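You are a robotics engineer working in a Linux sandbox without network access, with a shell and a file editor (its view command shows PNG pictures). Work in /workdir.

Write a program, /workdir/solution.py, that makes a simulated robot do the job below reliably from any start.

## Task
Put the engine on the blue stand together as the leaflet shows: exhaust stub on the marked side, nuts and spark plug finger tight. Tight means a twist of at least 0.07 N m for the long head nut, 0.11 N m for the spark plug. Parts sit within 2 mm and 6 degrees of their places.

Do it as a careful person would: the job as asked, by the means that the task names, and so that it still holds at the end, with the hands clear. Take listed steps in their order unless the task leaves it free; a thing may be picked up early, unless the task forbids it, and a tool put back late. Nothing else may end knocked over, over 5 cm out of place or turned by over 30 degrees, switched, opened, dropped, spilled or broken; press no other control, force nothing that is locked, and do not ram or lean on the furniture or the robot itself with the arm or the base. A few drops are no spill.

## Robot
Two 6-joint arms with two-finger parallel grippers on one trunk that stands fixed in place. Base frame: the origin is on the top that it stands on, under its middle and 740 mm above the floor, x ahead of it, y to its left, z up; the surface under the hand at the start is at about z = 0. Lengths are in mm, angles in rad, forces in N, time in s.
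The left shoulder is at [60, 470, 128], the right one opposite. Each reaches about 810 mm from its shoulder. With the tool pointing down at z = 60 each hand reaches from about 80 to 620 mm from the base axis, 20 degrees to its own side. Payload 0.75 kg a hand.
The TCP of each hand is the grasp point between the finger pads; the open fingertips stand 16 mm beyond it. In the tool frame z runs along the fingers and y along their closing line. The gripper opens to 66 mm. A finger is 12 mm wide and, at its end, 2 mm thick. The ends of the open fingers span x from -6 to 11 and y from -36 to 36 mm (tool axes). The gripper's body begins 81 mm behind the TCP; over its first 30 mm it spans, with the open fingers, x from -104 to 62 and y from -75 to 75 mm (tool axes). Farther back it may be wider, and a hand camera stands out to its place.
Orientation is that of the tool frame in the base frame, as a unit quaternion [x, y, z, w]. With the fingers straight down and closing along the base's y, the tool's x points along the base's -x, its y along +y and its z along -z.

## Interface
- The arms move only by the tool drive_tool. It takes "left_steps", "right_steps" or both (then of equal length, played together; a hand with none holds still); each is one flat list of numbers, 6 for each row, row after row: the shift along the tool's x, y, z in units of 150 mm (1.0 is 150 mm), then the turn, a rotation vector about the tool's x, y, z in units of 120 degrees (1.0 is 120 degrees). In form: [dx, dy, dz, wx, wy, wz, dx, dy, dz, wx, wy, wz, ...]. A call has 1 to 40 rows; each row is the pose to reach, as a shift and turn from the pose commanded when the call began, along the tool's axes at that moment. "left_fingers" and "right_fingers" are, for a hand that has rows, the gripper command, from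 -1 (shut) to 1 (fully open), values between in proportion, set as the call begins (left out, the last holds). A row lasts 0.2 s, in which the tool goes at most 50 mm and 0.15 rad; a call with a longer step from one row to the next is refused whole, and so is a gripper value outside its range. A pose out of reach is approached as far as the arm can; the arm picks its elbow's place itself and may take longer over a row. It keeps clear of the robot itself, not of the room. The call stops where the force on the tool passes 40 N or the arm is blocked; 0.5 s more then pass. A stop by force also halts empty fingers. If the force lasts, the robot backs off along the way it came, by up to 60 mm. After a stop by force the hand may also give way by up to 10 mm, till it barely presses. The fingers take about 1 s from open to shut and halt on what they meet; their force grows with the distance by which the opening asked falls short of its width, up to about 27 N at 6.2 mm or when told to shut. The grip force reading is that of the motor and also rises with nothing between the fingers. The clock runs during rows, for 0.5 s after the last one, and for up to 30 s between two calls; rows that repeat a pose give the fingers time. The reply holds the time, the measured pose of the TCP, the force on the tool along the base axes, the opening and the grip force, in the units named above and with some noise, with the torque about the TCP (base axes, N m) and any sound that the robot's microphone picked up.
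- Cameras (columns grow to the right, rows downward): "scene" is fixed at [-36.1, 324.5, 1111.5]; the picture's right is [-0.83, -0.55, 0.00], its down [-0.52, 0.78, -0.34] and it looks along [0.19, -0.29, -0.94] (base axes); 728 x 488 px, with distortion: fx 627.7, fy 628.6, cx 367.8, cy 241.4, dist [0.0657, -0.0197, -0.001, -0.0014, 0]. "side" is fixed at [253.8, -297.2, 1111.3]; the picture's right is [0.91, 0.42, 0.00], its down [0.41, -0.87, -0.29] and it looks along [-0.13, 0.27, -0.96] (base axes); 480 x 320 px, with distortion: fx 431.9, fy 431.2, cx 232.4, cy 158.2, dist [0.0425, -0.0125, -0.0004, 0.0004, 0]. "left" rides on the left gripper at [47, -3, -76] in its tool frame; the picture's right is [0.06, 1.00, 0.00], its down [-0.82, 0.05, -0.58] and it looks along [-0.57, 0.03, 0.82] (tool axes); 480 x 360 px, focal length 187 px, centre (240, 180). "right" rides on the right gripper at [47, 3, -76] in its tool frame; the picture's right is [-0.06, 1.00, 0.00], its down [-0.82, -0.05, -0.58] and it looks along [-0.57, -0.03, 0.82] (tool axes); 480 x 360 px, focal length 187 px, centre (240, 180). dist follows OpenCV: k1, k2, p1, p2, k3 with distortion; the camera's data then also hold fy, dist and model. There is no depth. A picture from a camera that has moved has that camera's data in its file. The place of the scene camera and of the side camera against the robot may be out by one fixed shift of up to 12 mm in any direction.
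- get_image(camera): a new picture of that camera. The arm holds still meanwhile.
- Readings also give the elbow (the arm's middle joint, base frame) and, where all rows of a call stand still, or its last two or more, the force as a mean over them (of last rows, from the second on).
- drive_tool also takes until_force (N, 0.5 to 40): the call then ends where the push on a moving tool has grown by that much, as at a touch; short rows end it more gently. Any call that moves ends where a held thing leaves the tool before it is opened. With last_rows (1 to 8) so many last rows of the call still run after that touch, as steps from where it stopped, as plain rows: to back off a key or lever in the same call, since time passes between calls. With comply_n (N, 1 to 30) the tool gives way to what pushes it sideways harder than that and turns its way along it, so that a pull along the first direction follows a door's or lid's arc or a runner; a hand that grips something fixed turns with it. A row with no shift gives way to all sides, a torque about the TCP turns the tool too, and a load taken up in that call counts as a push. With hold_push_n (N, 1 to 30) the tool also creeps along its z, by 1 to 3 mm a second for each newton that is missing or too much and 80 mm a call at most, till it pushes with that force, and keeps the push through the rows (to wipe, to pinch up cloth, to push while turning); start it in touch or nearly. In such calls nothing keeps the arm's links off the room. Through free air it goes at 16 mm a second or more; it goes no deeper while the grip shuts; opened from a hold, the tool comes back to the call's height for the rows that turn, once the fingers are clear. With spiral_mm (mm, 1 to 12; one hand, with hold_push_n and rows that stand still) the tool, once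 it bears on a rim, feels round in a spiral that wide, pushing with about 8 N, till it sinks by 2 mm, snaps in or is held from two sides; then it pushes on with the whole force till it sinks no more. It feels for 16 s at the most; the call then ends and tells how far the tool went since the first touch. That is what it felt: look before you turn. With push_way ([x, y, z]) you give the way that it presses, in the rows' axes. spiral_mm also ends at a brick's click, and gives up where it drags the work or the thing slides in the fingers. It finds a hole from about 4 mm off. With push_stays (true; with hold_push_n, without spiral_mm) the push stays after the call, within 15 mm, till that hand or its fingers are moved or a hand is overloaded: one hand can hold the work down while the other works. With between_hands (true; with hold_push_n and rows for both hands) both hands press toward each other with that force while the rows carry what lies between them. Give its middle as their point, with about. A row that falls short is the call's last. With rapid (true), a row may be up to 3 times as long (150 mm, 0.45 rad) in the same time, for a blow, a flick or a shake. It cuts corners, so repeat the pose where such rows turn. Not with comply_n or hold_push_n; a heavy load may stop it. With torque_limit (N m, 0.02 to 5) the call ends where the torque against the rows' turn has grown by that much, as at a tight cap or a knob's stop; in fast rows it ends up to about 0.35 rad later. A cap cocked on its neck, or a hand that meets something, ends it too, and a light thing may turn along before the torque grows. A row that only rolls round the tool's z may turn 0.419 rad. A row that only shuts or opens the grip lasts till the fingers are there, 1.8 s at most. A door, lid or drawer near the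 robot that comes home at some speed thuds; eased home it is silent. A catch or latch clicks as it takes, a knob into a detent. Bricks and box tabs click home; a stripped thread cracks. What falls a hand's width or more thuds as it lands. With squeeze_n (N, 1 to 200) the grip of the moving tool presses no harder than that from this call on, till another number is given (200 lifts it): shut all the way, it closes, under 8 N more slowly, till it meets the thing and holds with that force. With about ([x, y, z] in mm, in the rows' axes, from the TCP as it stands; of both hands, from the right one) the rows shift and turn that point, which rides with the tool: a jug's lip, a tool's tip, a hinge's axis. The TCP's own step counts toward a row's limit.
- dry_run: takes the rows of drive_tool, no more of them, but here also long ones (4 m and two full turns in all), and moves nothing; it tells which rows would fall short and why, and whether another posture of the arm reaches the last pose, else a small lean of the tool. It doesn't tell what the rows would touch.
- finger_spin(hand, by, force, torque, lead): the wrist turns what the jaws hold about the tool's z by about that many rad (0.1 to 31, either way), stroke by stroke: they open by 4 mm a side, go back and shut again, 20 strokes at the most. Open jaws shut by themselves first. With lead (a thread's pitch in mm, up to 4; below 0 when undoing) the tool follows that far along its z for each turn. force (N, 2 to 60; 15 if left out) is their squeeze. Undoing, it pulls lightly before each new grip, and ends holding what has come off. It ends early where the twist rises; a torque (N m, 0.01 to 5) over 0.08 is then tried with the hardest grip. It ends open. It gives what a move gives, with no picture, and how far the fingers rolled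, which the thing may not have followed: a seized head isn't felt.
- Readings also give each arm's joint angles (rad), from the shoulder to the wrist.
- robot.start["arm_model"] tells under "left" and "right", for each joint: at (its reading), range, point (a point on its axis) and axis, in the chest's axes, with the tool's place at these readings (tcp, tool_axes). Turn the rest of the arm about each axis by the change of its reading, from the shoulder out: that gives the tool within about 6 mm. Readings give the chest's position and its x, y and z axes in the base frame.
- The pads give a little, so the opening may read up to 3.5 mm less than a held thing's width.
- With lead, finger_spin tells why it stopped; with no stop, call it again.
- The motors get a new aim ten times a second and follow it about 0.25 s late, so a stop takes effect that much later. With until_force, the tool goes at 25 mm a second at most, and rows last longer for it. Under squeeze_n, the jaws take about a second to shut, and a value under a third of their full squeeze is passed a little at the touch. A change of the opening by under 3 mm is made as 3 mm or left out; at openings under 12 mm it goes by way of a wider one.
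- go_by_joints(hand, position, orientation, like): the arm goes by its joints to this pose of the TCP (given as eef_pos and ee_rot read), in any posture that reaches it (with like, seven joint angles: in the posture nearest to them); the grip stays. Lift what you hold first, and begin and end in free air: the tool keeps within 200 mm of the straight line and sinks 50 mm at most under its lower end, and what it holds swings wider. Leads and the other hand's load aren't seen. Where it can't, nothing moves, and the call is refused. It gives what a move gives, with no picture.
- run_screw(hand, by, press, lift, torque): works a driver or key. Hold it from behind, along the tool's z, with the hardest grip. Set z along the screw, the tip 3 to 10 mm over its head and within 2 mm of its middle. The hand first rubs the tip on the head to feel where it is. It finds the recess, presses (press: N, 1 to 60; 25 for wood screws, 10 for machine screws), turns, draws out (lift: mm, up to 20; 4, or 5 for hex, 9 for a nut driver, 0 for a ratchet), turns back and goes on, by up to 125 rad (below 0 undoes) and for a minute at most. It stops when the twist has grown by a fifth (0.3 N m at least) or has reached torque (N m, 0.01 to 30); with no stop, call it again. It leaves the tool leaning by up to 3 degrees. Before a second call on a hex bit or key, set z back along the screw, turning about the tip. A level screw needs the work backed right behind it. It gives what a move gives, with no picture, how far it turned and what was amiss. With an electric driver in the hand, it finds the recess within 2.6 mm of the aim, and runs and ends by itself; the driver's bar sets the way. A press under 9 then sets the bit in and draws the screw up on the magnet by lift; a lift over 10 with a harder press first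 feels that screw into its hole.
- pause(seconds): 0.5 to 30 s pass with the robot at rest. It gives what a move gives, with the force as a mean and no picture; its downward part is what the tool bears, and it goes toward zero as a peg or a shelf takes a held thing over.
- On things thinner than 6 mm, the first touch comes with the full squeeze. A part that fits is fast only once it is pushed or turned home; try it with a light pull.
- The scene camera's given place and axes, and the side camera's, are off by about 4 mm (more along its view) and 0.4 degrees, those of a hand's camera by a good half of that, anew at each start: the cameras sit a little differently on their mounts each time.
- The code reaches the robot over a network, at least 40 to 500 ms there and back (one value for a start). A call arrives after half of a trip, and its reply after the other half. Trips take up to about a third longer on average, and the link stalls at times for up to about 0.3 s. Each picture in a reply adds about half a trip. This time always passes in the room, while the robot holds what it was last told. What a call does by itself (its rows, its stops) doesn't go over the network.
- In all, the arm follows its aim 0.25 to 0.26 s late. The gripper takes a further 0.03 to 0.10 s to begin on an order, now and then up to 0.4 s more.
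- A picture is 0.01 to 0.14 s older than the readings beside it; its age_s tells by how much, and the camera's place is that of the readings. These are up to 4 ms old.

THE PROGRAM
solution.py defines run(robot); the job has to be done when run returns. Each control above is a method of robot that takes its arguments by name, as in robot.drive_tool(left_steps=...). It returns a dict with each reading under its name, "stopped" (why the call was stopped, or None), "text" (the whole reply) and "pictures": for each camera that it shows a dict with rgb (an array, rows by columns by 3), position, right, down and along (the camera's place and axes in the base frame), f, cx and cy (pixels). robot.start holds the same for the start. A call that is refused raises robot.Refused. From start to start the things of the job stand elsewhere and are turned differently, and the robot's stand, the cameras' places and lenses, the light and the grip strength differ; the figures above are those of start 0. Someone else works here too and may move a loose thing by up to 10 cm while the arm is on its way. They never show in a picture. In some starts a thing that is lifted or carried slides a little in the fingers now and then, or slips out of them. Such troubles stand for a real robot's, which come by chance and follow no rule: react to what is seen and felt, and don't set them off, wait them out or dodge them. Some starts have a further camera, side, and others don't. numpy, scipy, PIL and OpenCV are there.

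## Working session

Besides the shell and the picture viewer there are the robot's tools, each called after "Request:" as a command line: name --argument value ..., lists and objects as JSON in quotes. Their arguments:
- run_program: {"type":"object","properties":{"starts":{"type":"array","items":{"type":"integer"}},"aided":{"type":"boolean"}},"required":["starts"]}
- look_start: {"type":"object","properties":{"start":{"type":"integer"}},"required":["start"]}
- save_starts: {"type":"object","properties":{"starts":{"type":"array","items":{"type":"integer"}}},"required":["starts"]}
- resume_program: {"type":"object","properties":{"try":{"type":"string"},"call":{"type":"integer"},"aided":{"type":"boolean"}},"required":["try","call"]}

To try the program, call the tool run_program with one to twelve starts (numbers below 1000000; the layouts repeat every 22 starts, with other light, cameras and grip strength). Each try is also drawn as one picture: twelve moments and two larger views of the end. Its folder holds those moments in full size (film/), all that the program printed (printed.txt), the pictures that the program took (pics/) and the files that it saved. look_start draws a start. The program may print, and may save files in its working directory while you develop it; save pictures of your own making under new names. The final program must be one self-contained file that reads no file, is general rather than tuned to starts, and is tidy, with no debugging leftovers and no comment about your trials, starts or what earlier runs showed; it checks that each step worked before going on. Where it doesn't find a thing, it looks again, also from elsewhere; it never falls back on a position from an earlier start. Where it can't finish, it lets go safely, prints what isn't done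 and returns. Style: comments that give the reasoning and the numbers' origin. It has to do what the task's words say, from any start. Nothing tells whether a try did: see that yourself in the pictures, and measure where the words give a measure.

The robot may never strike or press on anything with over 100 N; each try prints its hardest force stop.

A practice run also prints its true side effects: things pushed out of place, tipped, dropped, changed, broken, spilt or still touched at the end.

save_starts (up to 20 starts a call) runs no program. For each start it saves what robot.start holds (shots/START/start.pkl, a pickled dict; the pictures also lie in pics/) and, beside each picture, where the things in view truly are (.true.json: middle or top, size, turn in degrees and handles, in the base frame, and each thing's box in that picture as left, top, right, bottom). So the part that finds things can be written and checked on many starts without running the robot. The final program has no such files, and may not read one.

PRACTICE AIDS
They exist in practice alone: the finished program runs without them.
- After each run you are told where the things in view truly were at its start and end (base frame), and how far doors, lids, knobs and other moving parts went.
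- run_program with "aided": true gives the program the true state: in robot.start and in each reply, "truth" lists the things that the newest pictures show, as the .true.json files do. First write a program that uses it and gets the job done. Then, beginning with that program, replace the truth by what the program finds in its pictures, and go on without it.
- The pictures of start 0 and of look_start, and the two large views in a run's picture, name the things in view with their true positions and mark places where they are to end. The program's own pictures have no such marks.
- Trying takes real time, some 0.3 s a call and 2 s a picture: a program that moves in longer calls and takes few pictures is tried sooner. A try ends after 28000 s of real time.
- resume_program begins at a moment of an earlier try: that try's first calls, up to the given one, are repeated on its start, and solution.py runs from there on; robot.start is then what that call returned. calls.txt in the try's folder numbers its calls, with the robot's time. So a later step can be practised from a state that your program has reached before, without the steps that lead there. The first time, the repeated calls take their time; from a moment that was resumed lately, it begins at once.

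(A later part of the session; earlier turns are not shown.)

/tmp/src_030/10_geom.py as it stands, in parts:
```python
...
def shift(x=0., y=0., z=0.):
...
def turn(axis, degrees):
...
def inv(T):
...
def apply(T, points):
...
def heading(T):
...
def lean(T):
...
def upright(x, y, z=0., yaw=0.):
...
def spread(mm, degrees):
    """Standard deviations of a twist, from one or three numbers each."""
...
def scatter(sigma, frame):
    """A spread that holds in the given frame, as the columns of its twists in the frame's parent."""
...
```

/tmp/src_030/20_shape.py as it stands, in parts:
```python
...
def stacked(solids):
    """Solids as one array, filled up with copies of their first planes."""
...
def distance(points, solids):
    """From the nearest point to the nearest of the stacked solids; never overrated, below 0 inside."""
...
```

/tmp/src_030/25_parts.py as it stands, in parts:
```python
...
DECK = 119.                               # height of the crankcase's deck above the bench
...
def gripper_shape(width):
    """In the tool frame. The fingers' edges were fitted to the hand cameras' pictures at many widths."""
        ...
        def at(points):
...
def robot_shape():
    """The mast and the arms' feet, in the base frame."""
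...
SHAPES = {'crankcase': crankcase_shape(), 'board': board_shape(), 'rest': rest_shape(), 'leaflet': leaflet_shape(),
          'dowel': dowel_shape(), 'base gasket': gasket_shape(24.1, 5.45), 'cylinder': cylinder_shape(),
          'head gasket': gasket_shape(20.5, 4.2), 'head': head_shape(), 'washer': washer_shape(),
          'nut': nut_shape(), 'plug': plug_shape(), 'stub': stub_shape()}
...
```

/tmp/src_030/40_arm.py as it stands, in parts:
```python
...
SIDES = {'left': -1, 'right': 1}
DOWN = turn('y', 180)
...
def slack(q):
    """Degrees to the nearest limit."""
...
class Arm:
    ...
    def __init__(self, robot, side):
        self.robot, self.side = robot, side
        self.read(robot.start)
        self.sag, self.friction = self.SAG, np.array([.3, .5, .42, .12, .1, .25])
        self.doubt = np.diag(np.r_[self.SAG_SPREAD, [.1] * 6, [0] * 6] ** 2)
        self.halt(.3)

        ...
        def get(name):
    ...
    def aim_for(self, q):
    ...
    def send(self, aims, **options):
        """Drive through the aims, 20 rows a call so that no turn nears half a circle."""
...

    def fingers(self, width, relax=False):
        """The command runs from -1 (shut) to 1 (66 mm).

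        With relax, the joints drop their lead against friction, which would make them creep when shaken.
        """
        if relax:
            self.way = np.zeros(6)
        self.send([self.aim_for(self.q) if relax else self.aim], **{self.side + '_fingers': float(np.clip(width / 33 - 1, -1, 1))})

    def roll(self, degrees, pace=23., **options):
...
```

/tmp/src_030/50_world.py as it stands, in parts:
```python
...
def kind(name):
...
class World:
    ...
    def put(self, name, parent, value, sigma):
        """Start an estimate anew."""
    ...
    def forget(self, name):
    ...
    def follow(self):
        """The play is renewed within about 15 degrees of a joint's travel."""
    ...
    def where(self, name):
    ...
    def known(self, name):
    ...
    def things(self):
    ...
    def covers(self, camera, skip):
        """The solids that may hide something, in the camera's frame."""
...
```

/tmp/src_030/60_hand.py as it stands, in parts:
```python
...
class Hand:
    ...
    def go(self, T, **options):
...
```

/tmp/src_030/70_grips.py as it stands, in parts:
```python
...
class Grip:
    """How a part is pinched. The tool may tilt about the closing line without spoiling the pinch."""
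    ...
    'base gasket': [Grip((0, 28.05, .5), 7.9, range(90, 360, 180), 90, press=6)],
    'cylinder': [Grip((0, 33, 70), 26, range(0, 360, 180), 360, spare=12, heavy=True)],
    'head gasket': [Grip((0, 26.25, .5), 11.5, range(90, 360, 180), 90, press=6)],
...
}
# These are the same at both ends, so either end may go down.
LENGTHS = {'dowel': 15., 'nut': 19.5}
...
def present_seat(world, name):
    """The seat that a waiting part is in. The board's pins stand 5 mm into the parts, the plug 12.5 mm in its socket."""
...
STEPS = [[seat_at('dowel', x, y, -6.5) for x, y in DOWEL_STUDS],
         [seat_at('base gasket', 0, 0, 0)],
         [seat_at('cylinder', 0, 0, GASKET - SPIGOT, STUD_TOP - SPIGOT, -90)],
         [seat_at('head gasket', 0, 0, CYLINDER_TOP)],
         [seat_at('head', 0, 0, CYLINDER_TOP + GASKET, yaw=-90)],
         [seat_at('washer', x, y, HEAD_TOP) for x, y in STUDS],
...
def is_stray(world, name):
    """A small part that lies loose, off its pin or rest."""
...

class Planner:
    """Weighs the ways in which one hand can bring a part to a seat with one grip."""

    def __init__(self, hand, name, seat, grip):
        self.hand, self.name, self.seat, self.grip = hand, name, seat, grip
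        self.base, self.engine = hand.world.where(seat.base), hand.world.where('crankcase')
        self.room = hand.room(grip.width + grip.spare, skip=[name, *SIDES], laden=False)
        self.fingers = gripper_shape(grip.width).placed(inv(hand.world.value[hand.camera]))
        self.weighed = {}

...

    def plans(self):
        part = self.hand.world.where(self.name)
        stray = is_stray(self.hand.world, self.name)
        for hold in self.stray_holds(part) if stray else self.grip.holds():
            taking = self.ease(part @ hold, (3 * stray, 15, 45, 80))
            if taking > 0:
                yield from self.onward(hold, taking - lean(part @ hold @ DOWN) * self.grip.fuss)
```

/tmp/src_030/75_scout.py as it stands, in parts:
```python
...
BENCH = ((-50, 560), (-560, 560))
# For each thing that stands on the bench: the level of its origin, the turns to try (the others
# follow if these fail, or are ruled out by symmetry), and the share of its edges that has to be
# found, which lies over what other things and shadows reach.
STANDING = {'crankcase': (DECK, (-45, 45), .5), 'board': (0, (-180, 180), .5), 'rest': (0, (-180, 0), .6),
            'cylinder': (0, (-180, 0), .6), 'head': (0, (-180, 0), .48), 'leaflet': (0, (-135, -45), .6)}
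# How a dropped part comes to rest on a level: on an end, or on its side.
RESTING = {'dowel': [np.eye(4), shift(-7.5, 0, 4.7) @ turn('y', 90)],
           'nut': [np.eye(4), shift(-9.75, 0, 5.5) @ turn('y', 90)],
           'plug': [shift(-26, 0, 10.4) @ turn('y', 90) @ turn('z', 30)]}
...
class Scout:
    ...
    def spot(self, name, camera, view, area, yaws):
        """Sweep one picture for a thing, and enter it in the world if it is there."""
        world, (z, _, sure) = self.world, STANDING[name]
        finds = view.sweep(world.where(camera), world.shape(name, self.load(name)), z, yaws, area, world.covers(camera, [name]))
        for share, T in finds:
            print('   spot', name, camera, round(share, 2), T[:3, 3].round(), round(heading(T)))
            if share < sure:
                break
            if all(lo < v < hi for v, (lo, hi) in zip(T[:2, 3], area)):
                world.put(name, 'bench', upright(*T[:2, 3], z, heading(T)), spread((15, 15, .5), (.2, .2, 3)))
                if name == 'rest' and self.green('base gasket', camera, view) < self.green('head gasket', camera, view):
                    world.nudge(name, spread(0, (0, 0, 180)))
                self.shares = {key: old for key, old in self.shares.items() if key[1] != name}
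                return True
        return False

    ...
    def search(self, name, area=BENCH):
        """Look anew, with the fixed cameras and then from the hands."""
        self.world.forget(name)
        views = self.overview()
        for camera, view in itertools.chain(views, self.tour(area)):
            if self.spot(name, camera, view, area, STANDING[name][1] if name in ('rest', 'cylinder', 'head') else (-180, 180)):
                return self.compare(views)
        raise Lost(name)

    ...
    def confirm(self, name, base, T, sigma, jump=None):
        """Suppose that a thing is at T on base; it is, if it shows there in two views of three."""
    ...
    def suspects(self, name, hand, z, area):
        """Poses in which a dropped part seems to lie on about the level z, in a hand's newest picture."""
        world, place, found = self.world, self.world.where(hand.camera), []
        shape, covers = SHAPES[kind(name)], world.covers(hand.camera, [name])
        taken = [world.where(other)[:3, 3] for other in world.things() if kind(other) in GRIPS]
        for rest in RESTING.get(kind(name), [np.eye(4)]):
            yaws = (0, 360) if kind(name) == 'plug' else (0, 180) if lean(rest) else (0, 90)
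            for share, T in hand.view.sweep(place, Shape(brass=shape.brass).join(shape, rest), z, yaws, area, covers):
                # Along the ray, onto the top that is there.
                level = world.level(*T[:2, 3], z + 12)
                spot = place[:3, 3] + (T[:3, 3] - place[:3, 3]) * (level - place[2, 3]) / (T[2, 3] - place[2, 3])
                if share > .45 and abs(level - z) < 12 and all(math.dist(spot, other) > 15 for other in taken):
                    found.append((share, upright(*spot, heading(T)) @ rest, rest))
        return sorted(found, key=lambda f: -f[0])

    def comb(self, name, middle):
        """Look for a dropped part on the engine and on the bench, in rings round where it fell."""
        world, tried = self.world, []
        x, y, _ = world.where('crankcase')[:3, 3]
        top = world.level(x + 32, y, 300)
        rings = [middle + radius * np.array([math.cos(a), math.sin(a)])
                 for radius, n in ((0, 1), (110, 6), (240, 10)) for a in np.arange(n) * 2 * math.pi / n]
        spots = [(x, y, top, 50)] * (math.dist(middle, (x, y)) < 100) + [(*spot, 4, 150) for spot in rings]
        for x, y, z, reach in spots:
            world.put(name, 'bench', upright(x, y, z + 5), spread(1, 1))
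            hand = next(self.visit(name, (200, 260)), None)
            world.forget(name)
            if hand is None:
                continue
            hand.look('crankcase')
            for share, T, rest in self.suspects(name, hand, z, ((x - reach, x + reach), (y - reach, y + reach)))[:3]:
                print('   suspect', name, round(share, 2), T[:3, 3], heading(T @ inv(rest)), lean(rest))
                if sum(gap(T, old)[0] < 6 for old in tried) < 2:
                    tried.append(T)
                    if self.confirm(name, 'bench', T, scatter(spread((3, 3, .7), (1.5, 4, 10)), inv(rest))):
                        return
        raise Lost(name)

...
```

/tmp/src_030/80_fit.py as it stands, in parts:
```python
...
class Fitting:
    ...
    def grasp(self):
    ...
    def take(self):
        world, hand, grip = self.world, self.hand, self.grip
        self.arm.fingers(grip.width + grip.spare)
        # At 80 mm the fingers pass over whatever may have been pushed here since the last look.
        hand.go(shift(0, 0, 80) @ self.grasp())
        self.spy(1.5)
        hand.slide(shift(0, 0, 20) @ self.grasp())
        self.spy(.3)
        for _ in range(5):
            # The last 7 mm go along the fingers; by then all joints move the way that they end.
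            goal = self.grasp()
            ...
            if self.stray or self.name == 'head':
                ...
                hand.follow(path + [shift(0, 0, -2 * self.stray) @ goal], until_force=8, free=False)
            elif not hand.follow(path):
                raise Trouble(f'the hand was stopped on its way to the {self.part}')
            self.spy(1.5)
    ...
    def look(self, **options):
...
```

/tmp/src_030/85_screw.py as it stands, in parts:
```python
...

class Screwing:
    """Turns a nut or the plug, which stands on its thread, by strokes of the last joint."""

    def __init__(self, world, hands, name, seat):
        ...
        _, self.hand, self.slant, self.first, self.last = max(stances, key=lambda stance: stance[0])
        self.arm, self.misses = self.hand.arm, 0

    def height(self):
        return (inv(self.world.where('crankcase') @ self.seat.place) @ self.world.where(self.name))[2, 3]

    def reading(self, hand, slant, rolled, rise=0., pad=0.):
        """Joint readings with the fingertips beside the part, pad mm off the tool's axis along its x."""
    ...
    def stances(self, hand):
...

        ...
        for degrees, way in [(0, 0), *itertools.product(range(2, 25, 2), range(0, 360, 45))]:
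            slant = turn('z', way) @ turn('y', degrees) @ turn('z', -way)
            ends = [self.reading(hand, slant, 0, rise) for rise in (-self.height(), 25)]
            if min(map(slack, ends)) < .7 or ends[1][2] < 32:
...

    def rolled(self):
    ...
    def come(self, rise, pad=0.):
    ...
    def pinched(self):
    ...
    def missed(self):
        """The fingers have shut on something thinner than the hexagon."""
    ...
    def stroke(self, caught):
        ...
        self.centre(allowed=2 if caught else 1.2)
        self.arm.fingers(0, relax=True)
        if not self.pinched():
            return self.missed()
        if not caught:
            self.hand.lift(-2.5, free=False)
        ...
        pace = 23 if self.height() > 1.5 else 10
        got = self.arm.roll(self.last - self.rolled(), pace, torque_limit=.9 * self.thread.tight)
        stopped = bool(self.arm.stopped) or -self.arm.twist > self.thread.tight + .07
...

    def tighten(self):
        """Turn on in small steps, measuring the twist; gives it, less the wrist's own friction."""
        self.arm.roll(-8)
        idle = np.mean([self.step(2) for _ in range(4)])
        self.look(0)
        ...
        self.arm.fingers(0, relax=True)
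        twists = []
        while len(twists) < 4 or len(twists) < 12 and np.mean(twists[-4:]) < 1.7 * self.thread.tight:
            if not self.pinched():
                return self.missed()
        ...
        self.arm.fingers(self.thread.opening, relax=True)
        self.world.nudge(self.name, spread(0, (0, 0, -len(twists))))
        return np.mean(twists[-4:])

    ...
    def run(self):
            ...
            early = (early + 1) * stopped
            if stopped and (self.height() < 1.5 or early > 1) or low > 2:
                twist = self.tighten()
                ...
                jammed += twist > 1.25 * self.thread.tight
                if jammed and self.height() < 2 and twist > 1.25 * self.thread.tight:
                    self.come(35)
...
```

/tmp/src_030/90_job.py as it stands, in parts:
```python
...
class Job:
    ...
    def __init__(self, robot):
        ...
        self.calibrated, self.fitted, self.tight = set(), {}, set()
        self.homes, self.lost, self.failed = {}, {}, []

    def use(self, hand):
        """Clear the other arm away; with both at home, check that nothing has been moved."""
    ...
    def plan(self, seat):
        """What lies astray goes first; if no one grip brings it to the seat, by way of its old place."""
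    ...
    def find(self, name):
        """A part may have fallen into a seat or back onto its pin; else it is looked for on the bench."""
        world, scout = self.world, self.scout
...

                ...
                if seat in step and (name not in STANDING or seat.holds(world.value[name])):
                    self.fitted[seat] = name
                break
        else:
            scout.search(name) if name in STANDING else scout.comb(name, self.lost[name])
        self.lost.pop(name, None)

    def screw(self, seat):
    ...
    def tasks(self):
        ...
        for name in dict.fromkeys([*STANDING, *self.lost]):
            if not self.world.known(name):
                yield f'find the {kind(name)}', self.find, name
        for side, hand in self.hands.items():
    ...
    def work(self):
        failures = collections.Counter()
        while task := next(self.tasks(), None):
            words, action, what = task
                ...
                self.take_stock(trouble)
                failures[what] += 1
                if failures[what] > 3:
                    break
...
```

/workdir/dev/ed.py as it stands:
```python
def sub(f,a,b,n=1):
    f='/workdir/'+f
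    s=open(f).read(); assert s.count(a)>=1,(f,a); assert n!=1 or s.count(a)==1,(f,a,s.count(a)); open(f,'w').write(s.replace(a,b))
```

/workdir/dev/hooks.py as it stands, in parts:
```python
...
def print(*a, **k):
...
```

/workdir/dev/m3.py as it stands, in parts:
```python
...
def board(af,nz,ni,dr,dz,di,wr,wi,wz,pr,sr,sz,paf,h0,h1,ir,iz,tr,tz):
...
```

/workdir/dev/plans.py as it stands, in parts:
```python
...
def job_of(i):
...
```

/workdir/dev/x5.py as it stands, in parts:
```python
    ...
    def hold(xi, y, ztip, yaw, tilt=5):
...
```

```bash
cd /workdir; cat src/20_shape.py | sed -n 1,110p; sed -n 160,226p src/25_parts.py
```

```text
# ------------------------------------------------------------------ shapes

class Shape:
    """A thing as its visible edges, a few convex solids, and points on their skin.

    An edge point has a place, a direction and a sign: +1 where the picture is
    brighter to the left of the direction (seen from above), -1 where darker,
    0 where that depends on the light. The side of a rod is given by
    the rod's axis and a signed radius, since it moves with the viewpoint.
    """

    def __init__(self, pitch=2.5, brass=False):
        self.pitch, self.brass = pitch, brass
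        self.edges = np.zeros((0, 9))
        self.solids = []
        self.skin = np.zeros((0, 3))

    def _add(self, P, D, radius=0., sign=0, weight=1.):
        D = np.broadcast_to(D, P.shape)
        rest = np.tile([radius, sign, weight], (len(P), 1))
        self.edges = np.vstack([self.edges, np.c_[P, D / np.linalg.norm(D, axis=1)[:, None], rest]])

    def _steps(self, length, least=2):
        n = max(least, int(round(length / self.pitch)))
        return (np.arange(n) + .5) / n

    def line(self, a, b, **kind):
        a, b = np.array(a, float), np.array(b, float)
        self._add(a + np.outer(self._steps(np.linalg.norm(b - a)), b - a), b - a, **kind)

    def circle(self, x, y, z, r, start=0, end=360, **kind):
        span = math.radians(end - start)
        a = math.radians(start) + span * self._steps(span * r, int(span * 2.6))
        self._add(np.c_[x + r * np.cos(a), y + r * np.sin(a), z + 0 * a],
                  np.c_[-np.sin(a), np.cos(a), 0 * a], **kind)

    def outline(self, hx, hy, r, z, x=0., y=0., **kind):
        """A level rectangle of half sizes hx, hy with corners of radius r."""
        for k, (sx, sy) in enumerate(((1, 1), (-1, 1), (-1, -1), (1, -1))):
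            if r > 0:
                self.circle(x + sx * (hx - r), y + sy * (hy - r), z, r, 90 * k, 90 * k + 90, **kind)
        for s in (1, -1):
            self.line((x + s * hx, y - s * (hy - r), z), (x + s * hx, y + s * (hy - r), z), **kind)
            self.line((x + s * (hx - r), y + s * hy, z), (x - s * (hx - r), y + s * hy, z), **kind)

    def rod(self, x, y, r, z0, z1, solid=True, **kind):
        for s in (1, -1):
            self.line((x, y, z0), (x, y, z1), radius=s * r, **kind)
        if solid:
            self.block(r, r, r, z0, z1, x, y)

    def block(self, hx, hy, r, z0, z1, x=0., y=0., place=np.eye(4)):
        """A solid with the plan of outline(), as planes n.p + d <= 0."""
        a = np.radians(np.arange(0, 360, 22.5 if r else 90))
        nx, ny = np.cos(a), np.sin(a)
        reach = abs(nx) * (hx - r) + abs(ny) * (hy - r) + r * .985 + nx * x + ny * y
        planes = np.vstack([np.c_[nx, ny, 0 * a, -reach], [0, 0, 1, -z1], [0, 0, -1, z0]])
        self.solids.append(planes @ inv(place))
        corners = [(x + sx * (hx - r) + r * c, y + sy * (hy - r) + r * s)
                   for sx, sy in ((1, 1), (-1, 1), (-1, -1), (1, -1)) for c, s in ((sx, 0), (0, sy))]
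        posts = [np.linspace((*c, z0), (*c, z1), 2 + int((z1 - z0) / 15)) for c in set(corners)]
        self.skin = np.vstack([self.skin, apply(place, np.vstack(posts))])

    def hull(self, corners):
        """A convex solid from its corners."""
        corners = np.array(corners, float)
        hull = ConvexHull(corners)
        self.solids.append(np.unique(hull.equations.round(4), axis=0))
        seams = {tuple(sorted(face[[k, k - 1]])) for face in hull.simplices for k in range(3)}
        points = [np.linspace(corners[i], corners[j], 2 + int(math.dist(corners[i], corners[j]) / 15)) for i, j in seams]
        self.skin = np.vstack([self.skin, np.unique(np.vstack(points).round(1), axis=0)])

    def join(self, other, T=np.eye(4)):
        e = other.edges.copy()
        e[:, :3], e[:, 3:6] = apply(T, e[:, :3]), e[:, 3:6] @ T[:3, :3].T
        self.edges = np.vstack([self.edges, e])
        self.solids += other.placed(T)
        self.skin = np.vstack([self.skin, apply(T, other.skin)])
        return self

    def placed(self, T):
        back = inv(T)
        return [planes @ back for planes in self.solids]


def hidden(points, solids, margin=.3):
    """Which points (camera frame) lie behind one of the solids, each shrunk by margin."""
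    out = np.zeros(len(points), bool)
    for planes in solids:
        rate, at_eye = points @ planes[:, :3].T, planes[:, 3] + margin
        cross = -at_eye / np.where(abs(rate) < 1e-9, 1e-9, rate)
        enter = np.where(rate <= -1e-9, cross, 0).max(1)
        leave = np.where(rate > -1e-9, cross, 1).min(1)
        out |= enter < np.minimum(leave, 1)
    return out


def stacked(solids):
    """Solids as one array, filled up with copies of their first planes."""
    most = max(map(len, solids))
    return np.array([np.vstack([p, np.repeat(p[:1], most - len(p), 0)]) for p in solids], np.float32)


def distance(points, solids):
    """From the nearest point to the nearest of the stacked solids; never overrated, below 0 inside."""
    if not len(points) or not len(solids):
        return math.inf
    return float((solids @ np.c_[points, np.ones(len(points))].T.astype(np.float32)).max(1).min())
    s = Shape(4)
    s.outline(100, 42, 0, 12, sign=1, weight=.7)
    s.block(100, 42, 0, 0, 12)
    for x, y in itertools.product((-52, 52), (-28, 28)):
        s.block(20, 3, 0, 12, 20.7, x, y)
    return s


def leaflet_shape():
    """A tent of card that faces its own -y."""
    s = Shape(8)
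    face = [(-210, -96.5, 0), (210, -96.5, 0), (210, 0, 265), (-210, 0, 265)]
    for k, weight in enumerate((2, 1, .3, 1)):
        s.line(face[k], face[(k + 1) % 4], sign=1, weight=weight)
    s.hull(face + [(-210, 96.5, 0), (210, 96.5, 0)])
    return s


@functools.lru_cache(maxsize=None)
def gripper_shape(width):
    """In the tool frame. The fingers' edges were fitted to the hand cameras' pictures at many widths."""
    s = Shape(2.5)
    for side in (1, -1):
        def at(points):
            return [(x, side * (y + width / 2), z) for x, y, z in points]
        s.line(*at([(8.9, -.1, 16.1), (.3, -.1, 16)]), sign=-side)
        s.line(*at([(-1.5, 0, 14.4), (-22.6, 5.9, -43.6)]), sign=-side)
        s.line(*at([(8.7, 2.3, 16), (16.2, 18.2, -21)]), sign=side)
        waist = [(-14.4, 3.7, -21), (15.5, 3.7, -21), (16, 17.8, -21), (-14.4, 17.8, -21)]
        s.hull(at([(9.2, 0, 15.8), (-.9, 0, 15.8), (8.4, 1.9, 15.8), (-.9, 1.9, 15.8)] + waist))
        s.hull(at(waist + [(x, y, z) for x, z in ((27, -45), (-24, -50), (22, -81), (-22, -81)) for y in (6.5, 24)]))
    s.block(24, 75, 0, -112, -81)                     # rail
    s.block(32, 32, 0, -230, -112)                    # motor and wrist
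    s.hull([(x, y, z) for x, z in ((-24, -115), (-24, -150), (-105, -100), (-105, -125), (-75, -150)) for y in (-23, 23)])  # bracket
    return s


def camera_shape():
    """The hand camera's housing; apart from the gripper, since it mustn't hide its own view."""
    s = Shape()
    s.hull([(x, y, z) for x, z in ((40, -76), (62, -72), (62, -105), (24, -105), (24, -90)) for y in (-14, 14)])
    return s


@functools.lru_cache(maxsize=None)
def robot_shape():
    """The mast and the arms' feet, in the base frame."""
    s = Shape()
    s.block(48, 48, 48, 0, 60)
    s.block(24, 24, 24, 60, 560)
    for y in (470, -470):
        s.block(105, 105, 70, 0, 25, 60, y)
        s.block(55, 55, 40, 25, 175, 60, y)
    return s


SHAPES = {'crankcase': crankcase_shape(), 'board': board_shape(), 'rest': rest_shape(), 'leaflet': leaflet_shape(),
          'dowel': dowel_shape(), 'base gasket': gasket_shape(24.1, 5.45), 'cylinder': cylinder_shape(),
          'head gasket': gasket_shape(20.5, 4.2), 'head': head_shape(), 'washer': washer_shape(),
          'nut': nut_shape(), 'plug': plug_shape(), 'stub': stub_shape()}

# Where the small parts wait on the board and the gaskets on their rest.
ON_BOARD = ([('dowel', upright(x, -55, 12)) for x in (-75, -25)]
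            + [('washer', upright(x, -5, 21.2)) for x in (-75, -25, 25, 75)]
            + [('nut', upright(x, 45, 12)) for x in (-75, -25, 25, 75)]
            + [('plug', upright(60, -55, 16))])
ON_REST = [('base gasket', upright(-52, 0, 21)), ('head gasket', upright(52, 0, 21))]
```

```bash
cd /workdir; grep -h -B6 -A1 "left the tool\|leaves the tool" runs/02[5-9]_*/*.txt runs/030_*/log.txt | grep -v " see " | cut -c1-220 | head -80
```

```text
   centre [-0.5  -0.72  1.33] askew -2.1 height 0.27
   #684 t1337 l fingers 0.0 -> 10.3 force 22.2 moved [ 0.6 -0.1  0.1]
   #685 drive_tool: {'torque_limit': 0.11000000000000001} stopped in row 22 (left hand): the held thing left the tool; the commanded pose is now the measured one | 
   stroke 209 twist 0.05 width 0.0 True
--
   centre [0.17 0.52 1.61] askew -1.3 height 0.20
   #755 t1470 l fingers 0.0 -> 10.5 force 21.9 moved [0.  0.1 0. ]
   #756 drive_tool: {'torque_limit': 0.11000000000000001} stopped in row 20 (left hand): the held thing left the tool; the commanded pose is now the measured one | 
   stroke 197 twist -0.05 width 0.0 True
--
take miss [-0.92  0.82  0.35]
   #95 t230 l fingers 0.0 -> 6.5 force 33.3 moved [-1.2 -0.1 -0.6]
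   #97 t233 l n5 by [-0.41 -0.2  39.9 ] miss [-0.89  1.5  -0.3 ] dq [0.08 0.01 0.09 0.02 0.32 0.45] F [ 0.4  1.  -2.8]
   #99 drive_tool: {} stopped in row 11 (left hand): the held thing left the tool; the commanded pose is now the measured one | 
   #99 t238 l n10 by [ 103.98 -235.17  178.72] miss [ 3.62  2.87 -4.32] dq [-0.41  0.07  0.74 -0.39 -0.05 -0.15] F [-0.5  2.2 -2.1]
--
   #684 t1250 l n2 by [-1.13  2.64 -3.37] miss [ 0.23 -1.74 -1.03] dq [ 0.04  0.72 -1.04 -0.01  0.51 -0.11] F [ 2.9 -7.1  2.8]
   centre [-1.28  1.24 -1.04] askew -0.2 height 4.72
   #686 drive_tool: {'left_fingers': -1.0} stopped in row 1 (left hand): the held thing left the tool; the commanded pose is now the measured one | 
   #686 t1253 l fingers 0.0 -> 0.0 force 25.7 moved [-0.8 -0.4  1.8]
--
   #109 t270 l n1 by [ 1.14 -0.2  -3.21] miss [-0.14  1.5  -0.09] dq [-0.   -0.34  0.54 -0.1  -0.15  0.02] F [ 1.6 -5.8  1. ]
   #110 t271 l n3 by [ 0.14 -1.47 -7.4 ] miss [-0.44  0.67  3.4 ] dq [ 0.01 -0.07 -0.54 -0.    0.62 -0.  ] F [ 2.5 -4.9  2. ]
over [-0.58  0.89  8.02] 0.08296094168499053
   #112 drive_tool: {} stopped in row 5 (left hand): the held thing left the tool; the commanded pose is now the measured one | 
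   #112 t274 l n11 by [  0.56  -0.74 -14.02] miss [-0.86  0.44  7.52] dq [ 0.01  0.11 -1.64  0.06  1.64  0.34] F [-0.9  2.3 -1.3]
--
over [ 3.59 -1.07 -2.47]
   #760 t1414 r n3 by [-0.13  0.11 20.71] miss [ -0.07   0.19 -19.11] dq [ 0.57  0.49  1.55 -2.26 -1.45 -0.7 ] F [ -1.1   6.7 -23.6]
   #761 drive_tool: {} stopped in row 6 (right hand): the held thing left the tool; the commanded pose is now the measured one | 
   #761 t1416 r n38 by [   1.29  -70.06 -202.15] miss [ 27.21  34.56 182.85] dq [  -7.34    2.15  -30.77   12.81   37.27 -169.64] F [1.  1.5 1. ]
Could not put on a nut: the right arm was stopped: stopped in row 6 (right hand): the held thing left the tool; the commanded pose is now the measured one.
== trouble Trouble('the right arm was stopped: stopped in row 6 (right hand): the held thing left the tool; the commanded pose is now the measured one') call 761   File "solution.py", line 1747, in put_back
    self.hand.go(self.goal(self.origin.hover))
--
#761 Could not put on a nut: the right arm was stopped: stopped in row 6 (right hand): the held thing left the tool; the commanded pose is now the measured one.
#804 Could not find the nut: the nut is not where it was.
--
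   #178 t329 l fingers 0.0 -> 30.1 force 33.2 moved [ 0.5  0.  -0.6]
   #180 t333 l n5 by [ 0.73  0.67 39.99] miss [-0.23  0.93 -2.39] dq [-0.14  0.31  0.27 -0.02 -0.37 -0.59] F [-0.9 -0.6 -4.9]
   #182 drive_tool: {} stopped in row 16 (left hand): the held thing left the tool; the commanded pose is now the measured one | 
   #182 t339 l n15 by [ -35.81 -301.46  200.98] miss [-0.19  0.66  0.82] dq [ 0.07 -0.37  0.43 -0.16 -0.31  0.21] F [ 0.2 -0.5 -0.7]
--
   #191 t393 l fingers 0.0 -> 30.4 force 31.9 moved [-0.1  0.1 -0.4]
   #193 t398 l n5 by [ 0.2  -0.04 39.63] miss [-0.4   0.64 -0.73] dq [ 0.11  0.21 -0.   -0.29  0.12  0.26] F [ 0.   0.7 -4.5]
   #195 drive_tool: {} stopped in row 5 (left hand): the held thing left the tool; the commanded pose is now the measured one | heard: thud
   #195 t401 l n18 by [ -56.38 -358.04  201.51] miss [ 67.78 356.34 -50.91] dq [-52.08 -47.3   64.13  -0.77 -16.53 -56.49] F [ 0.3  1.4 -2.1]
--
take miss [0.07 0.05 0.13]
   #144 t293 l fingers 0.0 -> 25.8 force 33.6 moved [-0.5 -0.5 -0.5]
   #146 t297 l n5 by [ 0.44 -0.15 39.91] miss [-2.04  1.85 -5.21] dq [ 0.11  0.53  0.33 -0.39  0.17 -0.07] F [ 0.9 -0.1 -5.9]
   #148 drive_tool: {} stopped in row 12 (left hand): the held thing left the tool; the commanded pose is now the measured one | heard: thud
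   #148 t302 l n13 by [ -58.69 -225.34  204.52] miss [24.49 42.74  3.28] dq [-5.65 -6.16  8.13  1.57 -0.99 -5.34] F [ 0.1 -1.5  1.9]
--
   #454 t872 r n5 by [-0.15  0.04 40.15] miss [-0.45  0.56  1.35] dq [ 0.06  0.07 -0.4  -0.    0.55  0.17] F [ 1.6 -0.2 -2.4]
   #456 drive_tool: {} stopped in row 8 (right hand): the held thing left the tool; the commanded pose is now the measured one | heard: thud
   #456 t875 r n16 by [ 23.78  86.62 186.36] miss [-17.98 -74.52  27.34] dq [ -8.78 -19.93  25.03  15.98  -9.04 -41.15] F [-1.5 -1.  -2.1]
```

```bash
cd /workdir/dev; cat > /tmp/e1.py <<'EOF'
from ed import sub
# --- leaflet
sub('src/75_scout.py', "'leaflet': (0, (-135, -45), .6)}", "'leaflet': (0, (-135, -45), .5)}")
sub('src/75_scout.py', """            if all(lo < v < hi for v, (lo, hi) in zip(T[:2, 3], area)):
""", """            clash = distance(apply(inv(T), robot_shape().skin), stacked(SHAPES[name].solids)) < -15
            if all(lo < v < hi for v, (lo, hi) in zip(T[:2, 3], area)) and not clash:
""")
sub('src/75_scout.py', "STANDING[name][1] if name in ('rest', 'cylinder', 'head') else (-180, 180)):", "(-180, 180) if name == 'crankcase' else STANDING[name][1]):")
sub('src/75_scout.py', """# For each thing that stands on the bench: the level of its origin, the turns to try (the others
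# follow if these fail, or are ruled out by symmetry), and the share of its edges that has to be
# found, which lies over what other things and shadows reach.""", """# For each thing that stands on the bench: the level of its origin, the turns to try first (half of
# them are ruled out by symmetry; the leaflet faces its reader), and the share of its edges that has
# to be found, which lies over what other things and shadows reach.""")
# --- headroom, own foot
sub('src/70_grips.py', """class Planner:
""", """def headroom(world, name):
    \"\"\"At 80 mm the fingers pass over whatever may have been pushed near since the last look. Up on the engine, reach is short.\"\"\"
    return 80 if world.where(name)[2, 3] < DECK / 2 else 30


class Planner:
""")
sub('src/70_grips.py', """    def plans(self):
        part = self.hand.world.where(self.name)
        stray = is_stray(self.hand.world, self.name)
""", """    def cramp(self, T):
        \"\"\"0 to 1: the robot ends a move where the gripper comes within about 90 mm of the axis of an arm's foot.\"\"\"
        x, y, z = apply(T, gripper_shape(0).skin).T
        return float(np.clip(10 - np.hypot(x - 60, abs(y) - 470)[z < 175].min(initial=100) / 10, 0, 1))

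    def plans(self):
        part, top = self.hand.world.where(self.name), headroom(self.hand.world, self.name)
        stray = is_stray(self.hand.world, self.name)
""")
sub('src/70_grips.py', "(3 * stray, 15, 45, 80))", "(3 * stray, 15, top / 2, top))")
sub('src/70_grips.py', "taking - lean(part @ hold @ DOWN) * self.grip.fuss)", "taking - self.cramp(part @ hold) - lean(part @ hold @ DOWN) * self.grip.fuss)")
sub('src/70_grips.py', "Grip((0, 33, 70), 26, range(0, 360, 180), 360, spare=12, heavy=True)", "Grip((0, 33, 78), 26, range(0, 360, 180), 360, spare=12, pad=(3, 0, 4), heavy=True)")
sub('src/80_fit.py', """        # At 80 mm the fingers pass over whatever may have been pushed here since the last look.
        hand.go(shift(0, 0, 80) @ self.grasp())
""", """        hand.go(shift(0, 0, headroom(world, self.name)) @ self.grasp())
""")
sub('src/80_fit.py', "            elif not hand.follow(path):\n", "            elif not hand.follow(path) and self.arm.stopped != 'out of reach':\n")
# --- squeeze
sub('src/40_arm.py', '''    def fingers(self, width, relax=False):
        """The command runs from -1 (shut) to 1 (66 mm).

        With relax, the joints drop their lead against friction, which would make them creep when shaken.
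        """
        if relax:
            self.way = np.zeros(6)
        self.send([self.aim_for(self.q) if relax else self.aim], **{self.side + '_fingers': float(np.clip(width / 33 - 1, -1, 1))})
''', '''    def fingers(self, width, relax=False, squeeze=200):
        """The command runs from -1 (shut) to 1 (66 mm); a squeeze of 200 N means no limit.

        With relax, the joints drop their lead against friction, which would make them creep when shaken.
        """
        options = {self.side + '_fingers': float(np.clip(width / 33 - 1, -1, 1))}
        if squeeze != self.squeeze:
            options['squeeze_n'] = self.squeeze = squeeze
        if relax:
            self.way = np.zeros(6)
        self.send([self.aim_for(self.q) if relax else self.aim], **options)
''')
sub('src/40_arm.py', "        self.robot, self.side = robot, side\n", "        self.robot, self.side, self.squeeze = robot, side, 200\n")
EOF
python3 /tmp/e1.py 2>&1 || PYTHONPATH=. python3 /tmp/e1.py; cat plans.py | head -30; cd ..; grep -n "stance\|mark screw\|twist .* height" runs/030_start129/log.txt | head -60
```

```text
Traceback (most recent call last):
  File "/tmp/e1.py", line 1, in <module>
    from ed import sub
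ModuleNotFoundError: No module named 'ed'
from dbg import *
import time,io,contextlib
globals().update(load())
SUR=pickle.load(open('/workdir/dev/surveys.pkl','rb'))
def job_of(i):
    class R: start=pickle.load(open(f'/workdir/shots/{i}/start.pkl','rb'))
    job=Job(R); S=SUR[i%22]
    for k in('parent','value','slot','cov'): setattr(job.world,k,S[k].copy())
    return job
if __name__=='__main__':
  for i in map(int,sys.argv[1:]):
    t0=time.process_time(); job=job_of(i)
    W=job.world; line='%2d '%i+' '.join('MISSING '+n for n in STANDING if not W.known(n))
    for step in STEPS:
        for seat in step:
            waiting=[n for n in W.things() if kind(n)==seat.kind and W.parent[n]!='crankcase']
            P=max((p for h in job.hands.values() for n in waiting for g in GRIPS[seat.kind] for p in Planner(h,n,seat,g).plans()),key=lambda p:p.merit,default=None)
            if P is None: line+=' |%s NONE'%seat.kind[:6]; n=waiting[0]; W.put(n,'crankcase',seat.place,spread(1,1)); job.fitted[seat]=n; continue
            line+=' |%s %s %.1f t%.0f d%.0f'%(seat.kind[:1],P.hand.side[0],P.merit,math.degrees(math.asin(P.hold[2,0])),P.drop)
            W.put(P.name,'crankcase',shift(0,0,seat.loose)@P.place,spread(1,1)); job.fitted[seat]=P.name
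            if seat.kind=='dowel':
                bv=P.hand.best_views(P.name); line+=' v%d'%len(bv)
        for seat in step:
            if seat.kind in THREADS:
                try:
                    s=Screwing(W,job.hands.values(),job.fitted[seat],seat); line+=' |S %s %.0f %d'%(s.hand.side[0],lean(s.slant),s.last-s.first)
                except Trouble: line+=' |S NONE'
                W.put(job.fitted[seat],'crankcase',seat.place,spread(1,1))
    print(line,'%.0fs'%(time.process_time()-t0),flush=True)
1054:== mark screw nut 10 call 542 t 855.8 real 1636 cpu 210 16:54:40
1055:stance right 4 -170 170
1178:   twist 0.132 height -0.70
1180:== mark screw nut 11 call 616 t 989.0 real 1825 cpu 217 16:57:48
1181:stance right 14 -170 170
1264:   twist 0.053 height 4.05
1350:   twist -0.005 height 2.01
1376:   twist 0.088 height 1.82
1378:== mark screw nut 12 call 753 t 1150.1 real 2041 cpu 236 17:01:24
1379:stance right 16 -170 170
1442:   twist -0.068 height 5.22
1480:   twist -0.058 height 5.11
1524:   twist -0.056 height 4.98
1562:   twist -0.049 height 4.70
1600:   twist -0.095 height 4.40
1644:   twist -0.055 height 4.24
1676:   twist -0.084 height 4.11
1708:   twist -0.042 height 3.82
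1752:   twist -0.076 height 3.78
1784:   twist -0.025 height 3.41
1834:   twist -0.071 height 3.30
1872:   twist -0.054 height 3.20
1910:   twist -0.089 height 3.05
1954:   twist -0.026 height 2.78
1992:   twist -0.079 height 2.68
2036:   twist -0.070 height 2.61
2080:   twist -0.040 height 2.42
2118:   twist -0.047 height 2.32
2156:   twist -0.076 height 2.14
2200:   twist -0.079 height 1.83
2238:   twist -0.072 height 1.57
2276:   twist -0.088 height 1.46
2314:   twist -0.051 height 1.34
2352:   twist -0.099 height 1.15
2390:   twist -0.077 height 1.00
2428:   twist -0.060 height 0.87
2466:   twist -0.036 height 0.70
2504:   twist -0.066 height 0.56
2542:   twist -0.066 height 0.42
2554:== mark screw nut 12 call 1682 t 2066.9 real 3385 cpu 346 17:23:48
2555:stance right 16 -170 170
2603:   twist -0.049 height 0.24
2647:   twist -0.077 height -0.28
2685:   twist -0.046 height -0.14
2723:   twist -0.049 height -0.27
2755:   twist -0.049 height -0.53
2793:   twist -0.030 height -0.49
2837:   twist 0.129 height -0.63
2839:== mark screw nut 13 call 1902 t 2285.2 real 4048 cpu 371 17:34:52
2840:stance right 0 -170 170
2952:   twist 0.127 height -0.65
3010:== mark screw plug 14 call 1999 t 2453.5 real 4253 cpu 383 17:38:17
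3011:stance right 8 -170 170
3119:   twist 0.194 height 0.64
```

```bash
cd /workdir/dev; cat > /tmp/e2.py <<'EOF'
from ed import sub
f='src/85_screw.py'
sub(f, """class Screwing:
""", """def leaning(way, degrees):
    return turn('z', way) @ turn('y', degrees) @ turn('z', -way)


class Screwing:
""")
sub(f, "            slant = turn('z', way) @ turn('y', degrees) @ turn('z', -way)\n", "            slant = leaning(way, degrees)\n")
sub(f, """        self.arm, self.misses = self.hand.arm, 0
""", """        self.arm, self.misses = self.hand.arm, 0
        # Jaws that lean across the hexagon wedge on it, which feels like a twist: 0.1 N m at 15 degrees and full squeeze.
        self.wedges = lean(self.slant) > 5
""")
sub(f, """        self.arm.fingers(0, relax=True)
        if not self.pinched():
            return self.missed()
        if not caught:""", """        self.arm.fingers(0, relax=True, squeeze=9 if self.wedges else 200)
        if not self.pinched():
            return self.missed()
        if not caught:""")
sub(f, "torque_limit=.9 * self.thread.tight)", "torque_limit=.9 * self.thread.tight + .04 * self.wedges)")
sub(f, '''    def tighten(self):
        """Turn on in small steps, measuring the twist; gives it, less the wrist's own friction."""
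        self.arm.roll(-8)
''', '''    def square_up(self):
        """Lean only about the closing line, and as little as is in reach, so that the pads lie flat on the hexagon."""
        room, part = self.hand.room(self.thread.opening, skip=[self.name, *SIDES]), self.world.where(self.name)
        for degrees, flat in itertools.product(sorted(range(-28, 29, 2), key=abs), range(0, 360, 60)):
            # The twist will have built up some 8 degrees into the turn.
            way = heading(part) - self.thread.square + flat
            slant = leaning(way - 8, degrees)
            q = self.hand.reading(shift(*apply(part, (0, 0, self.thread.spot))) @ slant @ turn('z', way) @ DOWN @ shift(-3.5, 0, -16))
            roll = SIDES[self.hand.side] * q[5]
            if slack(q) > .7 and room.at(q) > 0 and self.first + 10 < roll < self.last - 30:
                self.arm.roll(roll - self.rolled())
                self.slant = slant
                return self.come(0, 3.5)

    def tighten(self):
        """Turn on in small steps, measuring the twist; gives it, less the wrist's own friction."""
        if self.wedges:
            self.square_up()
        self.arm.roll(-8)
''')
sub(f, """        twists = []
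        while len(twists) < 4 or len(twists) < 12 and np.mean(twists[-4:]) < 1.7 * self.thread.tight:
""", """        # Single readings scatter by 0.03 N m, so the mean of four counts.
        twists = [0, 0, 0]
        while len(twists) < 15 and np.mean(twists[-4:]) < 1.7 * self.thread.tight:
""")
sub(f, "spread(0, (0, 0, -len(twists))))", "spread(0, (0, 0, 3 - len(twists))))")
sub(f, "if jammed and self.height() < 2 and twist", "if self.height() < 1.3 and twist")
sub(f, """if stopped and (self.height() < 1.5 or early > 1) or low > 2:""", """if stopped and (self.height() < 1.3 or early > 1) or low > 2:""")

f='src/90_job.py'
sub(f, """        self.homes, self.lost, self.failed = {}, {}, []
""", """        self.homes, self.lost, self.failed = {}, {}, []
        self.failures = collections.Counter()
""")
sub(f, """            if not self.world.known(name):
                yield f'find""", """            # The leaflet matters only as a thing to keep off.
            if not self.world.known(name) and not (name == 'leaflet' and self.failures[name]):
                yield f'find""")
sub(f, """        failures = collections.Counter()
        while""", """        while""")
sub(f, """                failures[what] += 1
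                if failures[what] > 3:""", """                self.failures[what] += 1
                if self.failures[what] > 3:""")
sub(f, '''"""A part may have fallen into a seat or back onto its pin; else it is looked for on the bench."""''',
 '''"""A part may have fallen into a seat, onto the studs' tops or back onto its pin; else it is looked for on the bench."""''')
sub(f, """                    self.fitted[seat] = name
                break
        else:""", """                    self.fitted[seat] = name
                break
            if seat in step and name in WIDE and way(seat) < 60:
                if scout.confirm(name, seat.base, shift(0, 0, seat.entry) @ seat.place, spread((7, 7, 1), (1.5, 1.5, 8))):
                    break
        else:""")
sub('src/70_grips.py', """# These are the same at both ends""", """# These go over all four studs.
WIDE = ('base gasket', 'cylinder', 'head gasket', 'head')
# These are the same at both ends""")
EOF
PYTHONPATH=. python3 /tmp/e2.py; cd ..; grep -n "def lean\|def heading\|def scatter\|def level_spread\|def spread" -A6 src/10_geom.py | head -60; ls runs/030_start129/mark* runs/030_start112/mark* runs/030_start122/mark* | tr '\n' ' '
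```

```text
60:def heading(T):
61-    return math.degrees(math.atan2(T[1, 0] - T[0, 1], T[0, 0] + T[1, 1]))
62-
63-
64:def lean(T):
65-    return math.degrees(math.acos(min(1., T[2, 2])))
66-
67-
68-def upright(x, y, z=0., yaw=0.):
69-    return shift(x, y, z) @ turn('z', yaw)
70-
--
76:def spread(mm, degrees):
77-    """Standard deviations of a twist, from one or three numbers each."""
78-    return np.r_[np.broadcast_to(mm, 3), np.radians(np.broadcast_to(degrees, 3))].astype(float)
79-
80-
81:def scatter(sigma, frame):
82-    """A spread that holds in the given frame, as the columns of its twists in the frame's parent."""
83-    R, A = frame[:3, :3], np.zeros((6, 6))
84-    A[:3, :3], A[3:, 3:], A[:3, 3:] = R, R, np.cross(frame[:3, 3], R.T).T
85-    return A * sigma
86-
87-
88:def level_spread(T, mm, degrees):
89-    """The spread of a thing at T that may slide and turn on a level top, in its own frame."""
90-    return scatter(spread((mm, mm, 0), (0, 0, degrees)), pose(R=T[:3, :3].T))
runs/030_start112/mark_0000.pkl runs/030_start112/mark_0007.pkl runs/030_start112/mark_0017.pkl runs/030_start112/mark_0047.pkl runs/030_start112/mark_0080.pkl runs/030_start112/mark_0110.pkl runs/030_start112/mark_0142.pkl runs/030_start112/mark_0169.pkl runs/030_start112/mark_0185.pkl runs/030_start112/mark_0204.pkl runs/030_start112/mark_0225.pkl runs/030_start112/mark_0246.pkl runs/030_start122/mark_0000.pkl runs/030_start122/mark_0006.pkl runs/030_start122/mark_0016.pkl runs/030_start122/mark_0046.pkl runs/030_start122/mark_0078.pkl runs/030_start122/mark_0092.pkl runs/030_start122/mark_0103.pkl runs/030_start122/mark_0130.pkl runs/030_start122/mark_0151.pkl runs/030_start122/mark_0160.pkl runs/030_start122/mark_0162.pkl runs/030_start122/mark_0206.pkl runs/030_start122/mark_0233.pkl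 runs/030_start122/mark_0267.pkl runs/030_start122/mark_0294.pkl runs/030_start122/mark_0318.pkl runs/030_start122/mark_0343.pkl runs/030_start122/mark_0370.pkl runs/030_start122/mark_0394.pkl runs/030_start122/mark_0419.pkl runs/030_start122/mark_0443.pkl runs/030_start122/mark_0459.pkl runs/030_start122/mark_0473.pkl runs/030_start122/mark_0476.pkl runs/030_start122/mark_0479.pkl runs/030_start129/mark_0000.pkl runs/030_start129/mark_0008.pkl runs/030_start129/mark_0017.pkl runs/030_start129/mark_0046.pkl runs/030_start129/mark_0079.pkl runs/030_start129/mark_0109.pkl runs/030_start129/mark_0146.pkl runs/030_start129/mark_0178.pkl runs/030_start129/mark_0221.pkl runs/030_start129/mark_0250.pkl runs/030_start129/mark_0321.pkl runs/030_start129/mark_0347.pkl runs/030_start129/mark_0375.pkl runs/030_start129/mark_0398.pkl runs/030_start129/mark_0422.pkl runs/030_start129/mark_0447.pkl runs/030_start129/mark_0472.pkl runs/030_start129/mark_0495.pkl runs/030_start129/mark_0519.pkl runs/030_start129/mark_0542.pkl runs/030_start129/mark_0616.pkl runs/030_start129/mark_0753.pkl runs/030_start129/mark_1682.pkl runs/030_start129/mark_1902.pkl runs/030_start129/mark_1973.pkl runs/030_start129/mark_1999.pkl 
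```

```bash
cd /workdir/dev; cat > /tmp/e3.py <<'EOF'
from ed import sub
f='src/75_scout.py'
sub(f, '''        """Poses in which a dropped part seems to lie on about the level z, in a hand's newest picture."""''',
'''        """Poses in which a dropped part seems to lie on about the level z, in a hand's newest picture, with their spreads."""''')
sub(f, """                # Along the ray, onto the top that is there.
                level = world.level(*T[:2, 3], z + 12)
                spot = place[:3, 3] + (T[:3, 3] - place[:3, 3]) * (level - place[2, 3]) / (T[2, 3] - place[2, 3])
                if share > .45 and abs(level - z) < 12 and all(math.dist(spot, other) > 15 for other in taken):
                    found.append((share, upright(*spot, heading(T)) @ rest, rest))
""", """                ray = T[:3, 3] - place[:3, 3]
                spot = place[:3, 3] + ray * (z - place[2, 3]) / ray[2]
                if share > .45 and world.level(*spot[:2], z + 12) > z - 12 and all(math.dist(spot, other) > 15 for other in taken):
                    T = upright(*spot, heading(T)) @ rest
                    # One picture leaves open where along its ray the part lies: on the bench, or 12 mm up on the board.
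                    along = np.r_[T[:3, :3].T @ ray * 6 / ray[2], 0, 0, 0]
                    found.append((share, T, np.c_[scatter(spread((2.5, 2.5, .5), (1.5, 4, 10)), inv(rest)), along]))
""")
sub(f, "[(*spot, 4, 150) for spot in rings]", "[(*spot, 6, 150) for spot in rings]")
sub(f, """            for share, T, rest in self.suspects(""", """            for share, T, sigma in self.suspects(""")
sub(f, """                print('   suspect', name, round(share, 2), T[:3, 3], heading(T @ inv(rest)), lean(rest))""", """                print('   suspect', name, round(share, 2), T[:3, 3], lean(T))""")
sub(f, """self.confirm(name, 'bench', T, scatter(spread((3, 3, .7), (1.5, 4, 10)), inv(rest))):""", """self.confirm(name, 'bench', T, sigma):""")
EOF
PYTHONPATH=. python3 /tmp/e3.py; cd ..; python3 dev/build.py dev/full.py; cat > dev/strays.py <<'EOF'
from plans import *
rng=np.random.default_rng(int(sys.argv[2]) if len(sys.argv)>2 else 0)
part=sys.argv[1]
ok=0;N=0
for trial in range(24):
    i=int(rng.integers(22)); job=job_of(i); W=job.world
    seat=None
    for step in STEPS:
        for s in step:
            waiting=[n for n in W.things() if kind(n)==s.kind and W.parent[n]!='crankcase']
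            if s.kind==part: seat=step[int(rng.integers(len(step)))]; break
            W.put(waiting[0],'crankcase',s.place,spread(1,1)); job.fitted[s]=waiting[0]
        if seat: break
    name=waiting[0]; job.homes[name]=present_seat(W,name)
    a,b=W.where(name)[:2,3],W.where('crankcase')[:2,3]; W.forget(name)
    while True:
        p=a+(b-a)*rng.uniform(0,1)+rng.normal(0,45,2); yaw=rng.uniform(0,360)
        lv=W.level(*p,400)
        if lv>13: continue
        rest=RESTING.get(part,[np.eye(4)])[-1]
        T=upright(*p,lv,yaw)@rest
        if distance(apply(shift(0,0,1)@T,SHAPES[part].skin),stacked(W.covers('bench',SIDES)))>0: break
    W.put(name,'bench',T,spread(1,1)); t0=time.process_time()
    P=job.plan(seat); N+=1; ok+=P is not None
    print(i,p.round(),lv,round(yaw),'engine',(p-b).round(), None if P is None else (P.hand.side,P.seat.base,round(P.merit,1),round(math.degrees(math.asin(P.hold[2,0])))),'%.0fs'%(time.process_time()-t0),flush=True)
print(part,ok,N)
EOF
cd dev; (timeout 550 python3 strays.py nut > /tmp/s_nut.txt 2>&1 &) ; timeout 550 python3 strays.py plug > /tmp/s_plug.txt 2>&1; sleep 5; cat /tmp/s_nut.txt /tmp/s_plug.txt
```

```text
18 [ 309. -237.] 0.0 293 engine [ 106. -159.] ('right', 'crankcase', np.float64(3.3), 75) 1s
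14 [ 245. -116.] 0.0 337 engine [ 50. -96.] ('right', 'crankcase', np.float64(3.4), -75) 1s
6 [ 196. -173.] 12.0 263 engine [   6. -198.] ('right', 'crankcase', np.float64(3.3), 75) 0s
18 [ 368. -326.] 0.0 233 engine [ 164. -248.] ('right', 'crankcase', np.float64(3.1), 75) 0s
5 [159. -29.] 4.0 49 engine [-36. -55.] ('right', 'crankcase', np.float64(3.2), 25) 2s
12 [214. -47.] 12.0 320 engine [ 16. -82.] ('right', 'crankcase', np.float64(3.0), -70) 0s
1 [75. -1.] 0.0 214 engine [-128.  -32.] ('right', 'crankcase', np.float64(3.6), -15) 3s
11 [ 294. -103.] 0.0 86 engine [  89. -124.] ('right', 'crankcase', np.float64(3.4), -75) 0s
17 [ 137. -185.] 11.5 162 engine [ -71. -200.] ('right', 'crankcase', np.float64(3.3), -75) 1s
19 [  87. -162.] 12.0 71 engine [ -54. -135.] ('right', 'crankcase', np.float64(3.5), 20) 2s
20 [217. -53.] 4.0 72 engine [ 10. -73.] ('right', 'crankcase', np.float64(3.3), -25) 3s
18 [ 235. -203.] 0.0 10 engine [  32. -124.] ('right', 'crankcase', np.float64(3.5), 75) 0s
14 [ 101. -107.] 0.0 49 engine [-94. -86.] None 0s
12 [131. -23.] 0.0 21 engine [-67. -57.] None 0s
15 [172. -74.] 0.0 84 engine [-30. -95.] None 0s
19 [ -69. -179.] 0.0 199 engine [-210. -151.] None 0s
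17 [128. -27.] 0.0 149 engine [-80. -42.] None 0s
10 [242. -66.] 0.0 146 engine [ 48. -95.] None 0s
17 [173. -70.] 0.0 28 engine [-34. -85.] None 1s
5 [122.  54.] 0.0 89 engine [-73.  28.] None 0s
14 [  44. -165.] 0.0 142 engine [-151. -144.] None 0s
21 [ 109. -134.] 0.0 243 engine [ -86. -154.] None 0s
19 [ 176. -124.] 0.0 66 engine [ 35. -97.] None 0s
5 [ 38. -75.] 0.0 217 engine [-158. -102.] None 0s
21 [186. -76.] 0.0 281 engine [-10. -97.] ('right', 'crankcase', np.float64(3.4), -75) 0s
2 [163. -89.] 0.0 296 engine [ -30. -103.] ('right', 'crankcase', np.float64(3.3), -75) 0s
10 [ 166. -166.] 0.0 141 engine [ -28. -195.] None 0s
20 [254. -87.] 0.0 293 engine [  46. -107.] ('right', 'crankcase', np.float64(3.4), 70) 0s
1 [112.  51.] 0.0 141 engine [-91.  19.] None 0s
15 [118. -90.] 0.0 4 engine [ -84. -112.] None 0s
16 [ 121. -331.] 0.0 69 engine [ -87. -254.] ('right', 'crankcase', np.float64(3.2), -65) 0s
10 [  69. -206.] 0.0 190 engine [-126. -235.] None 0s
1 [ -71. -142.] 0.0 196 engine [-274. -173.] None 0s
21 [ 205. -145.] 0.0 355 engine [   9. -165.] None 0s
13 [114.   3.] 0.0 174 engine [-75. -16.] None 0s
plug 5 24
```

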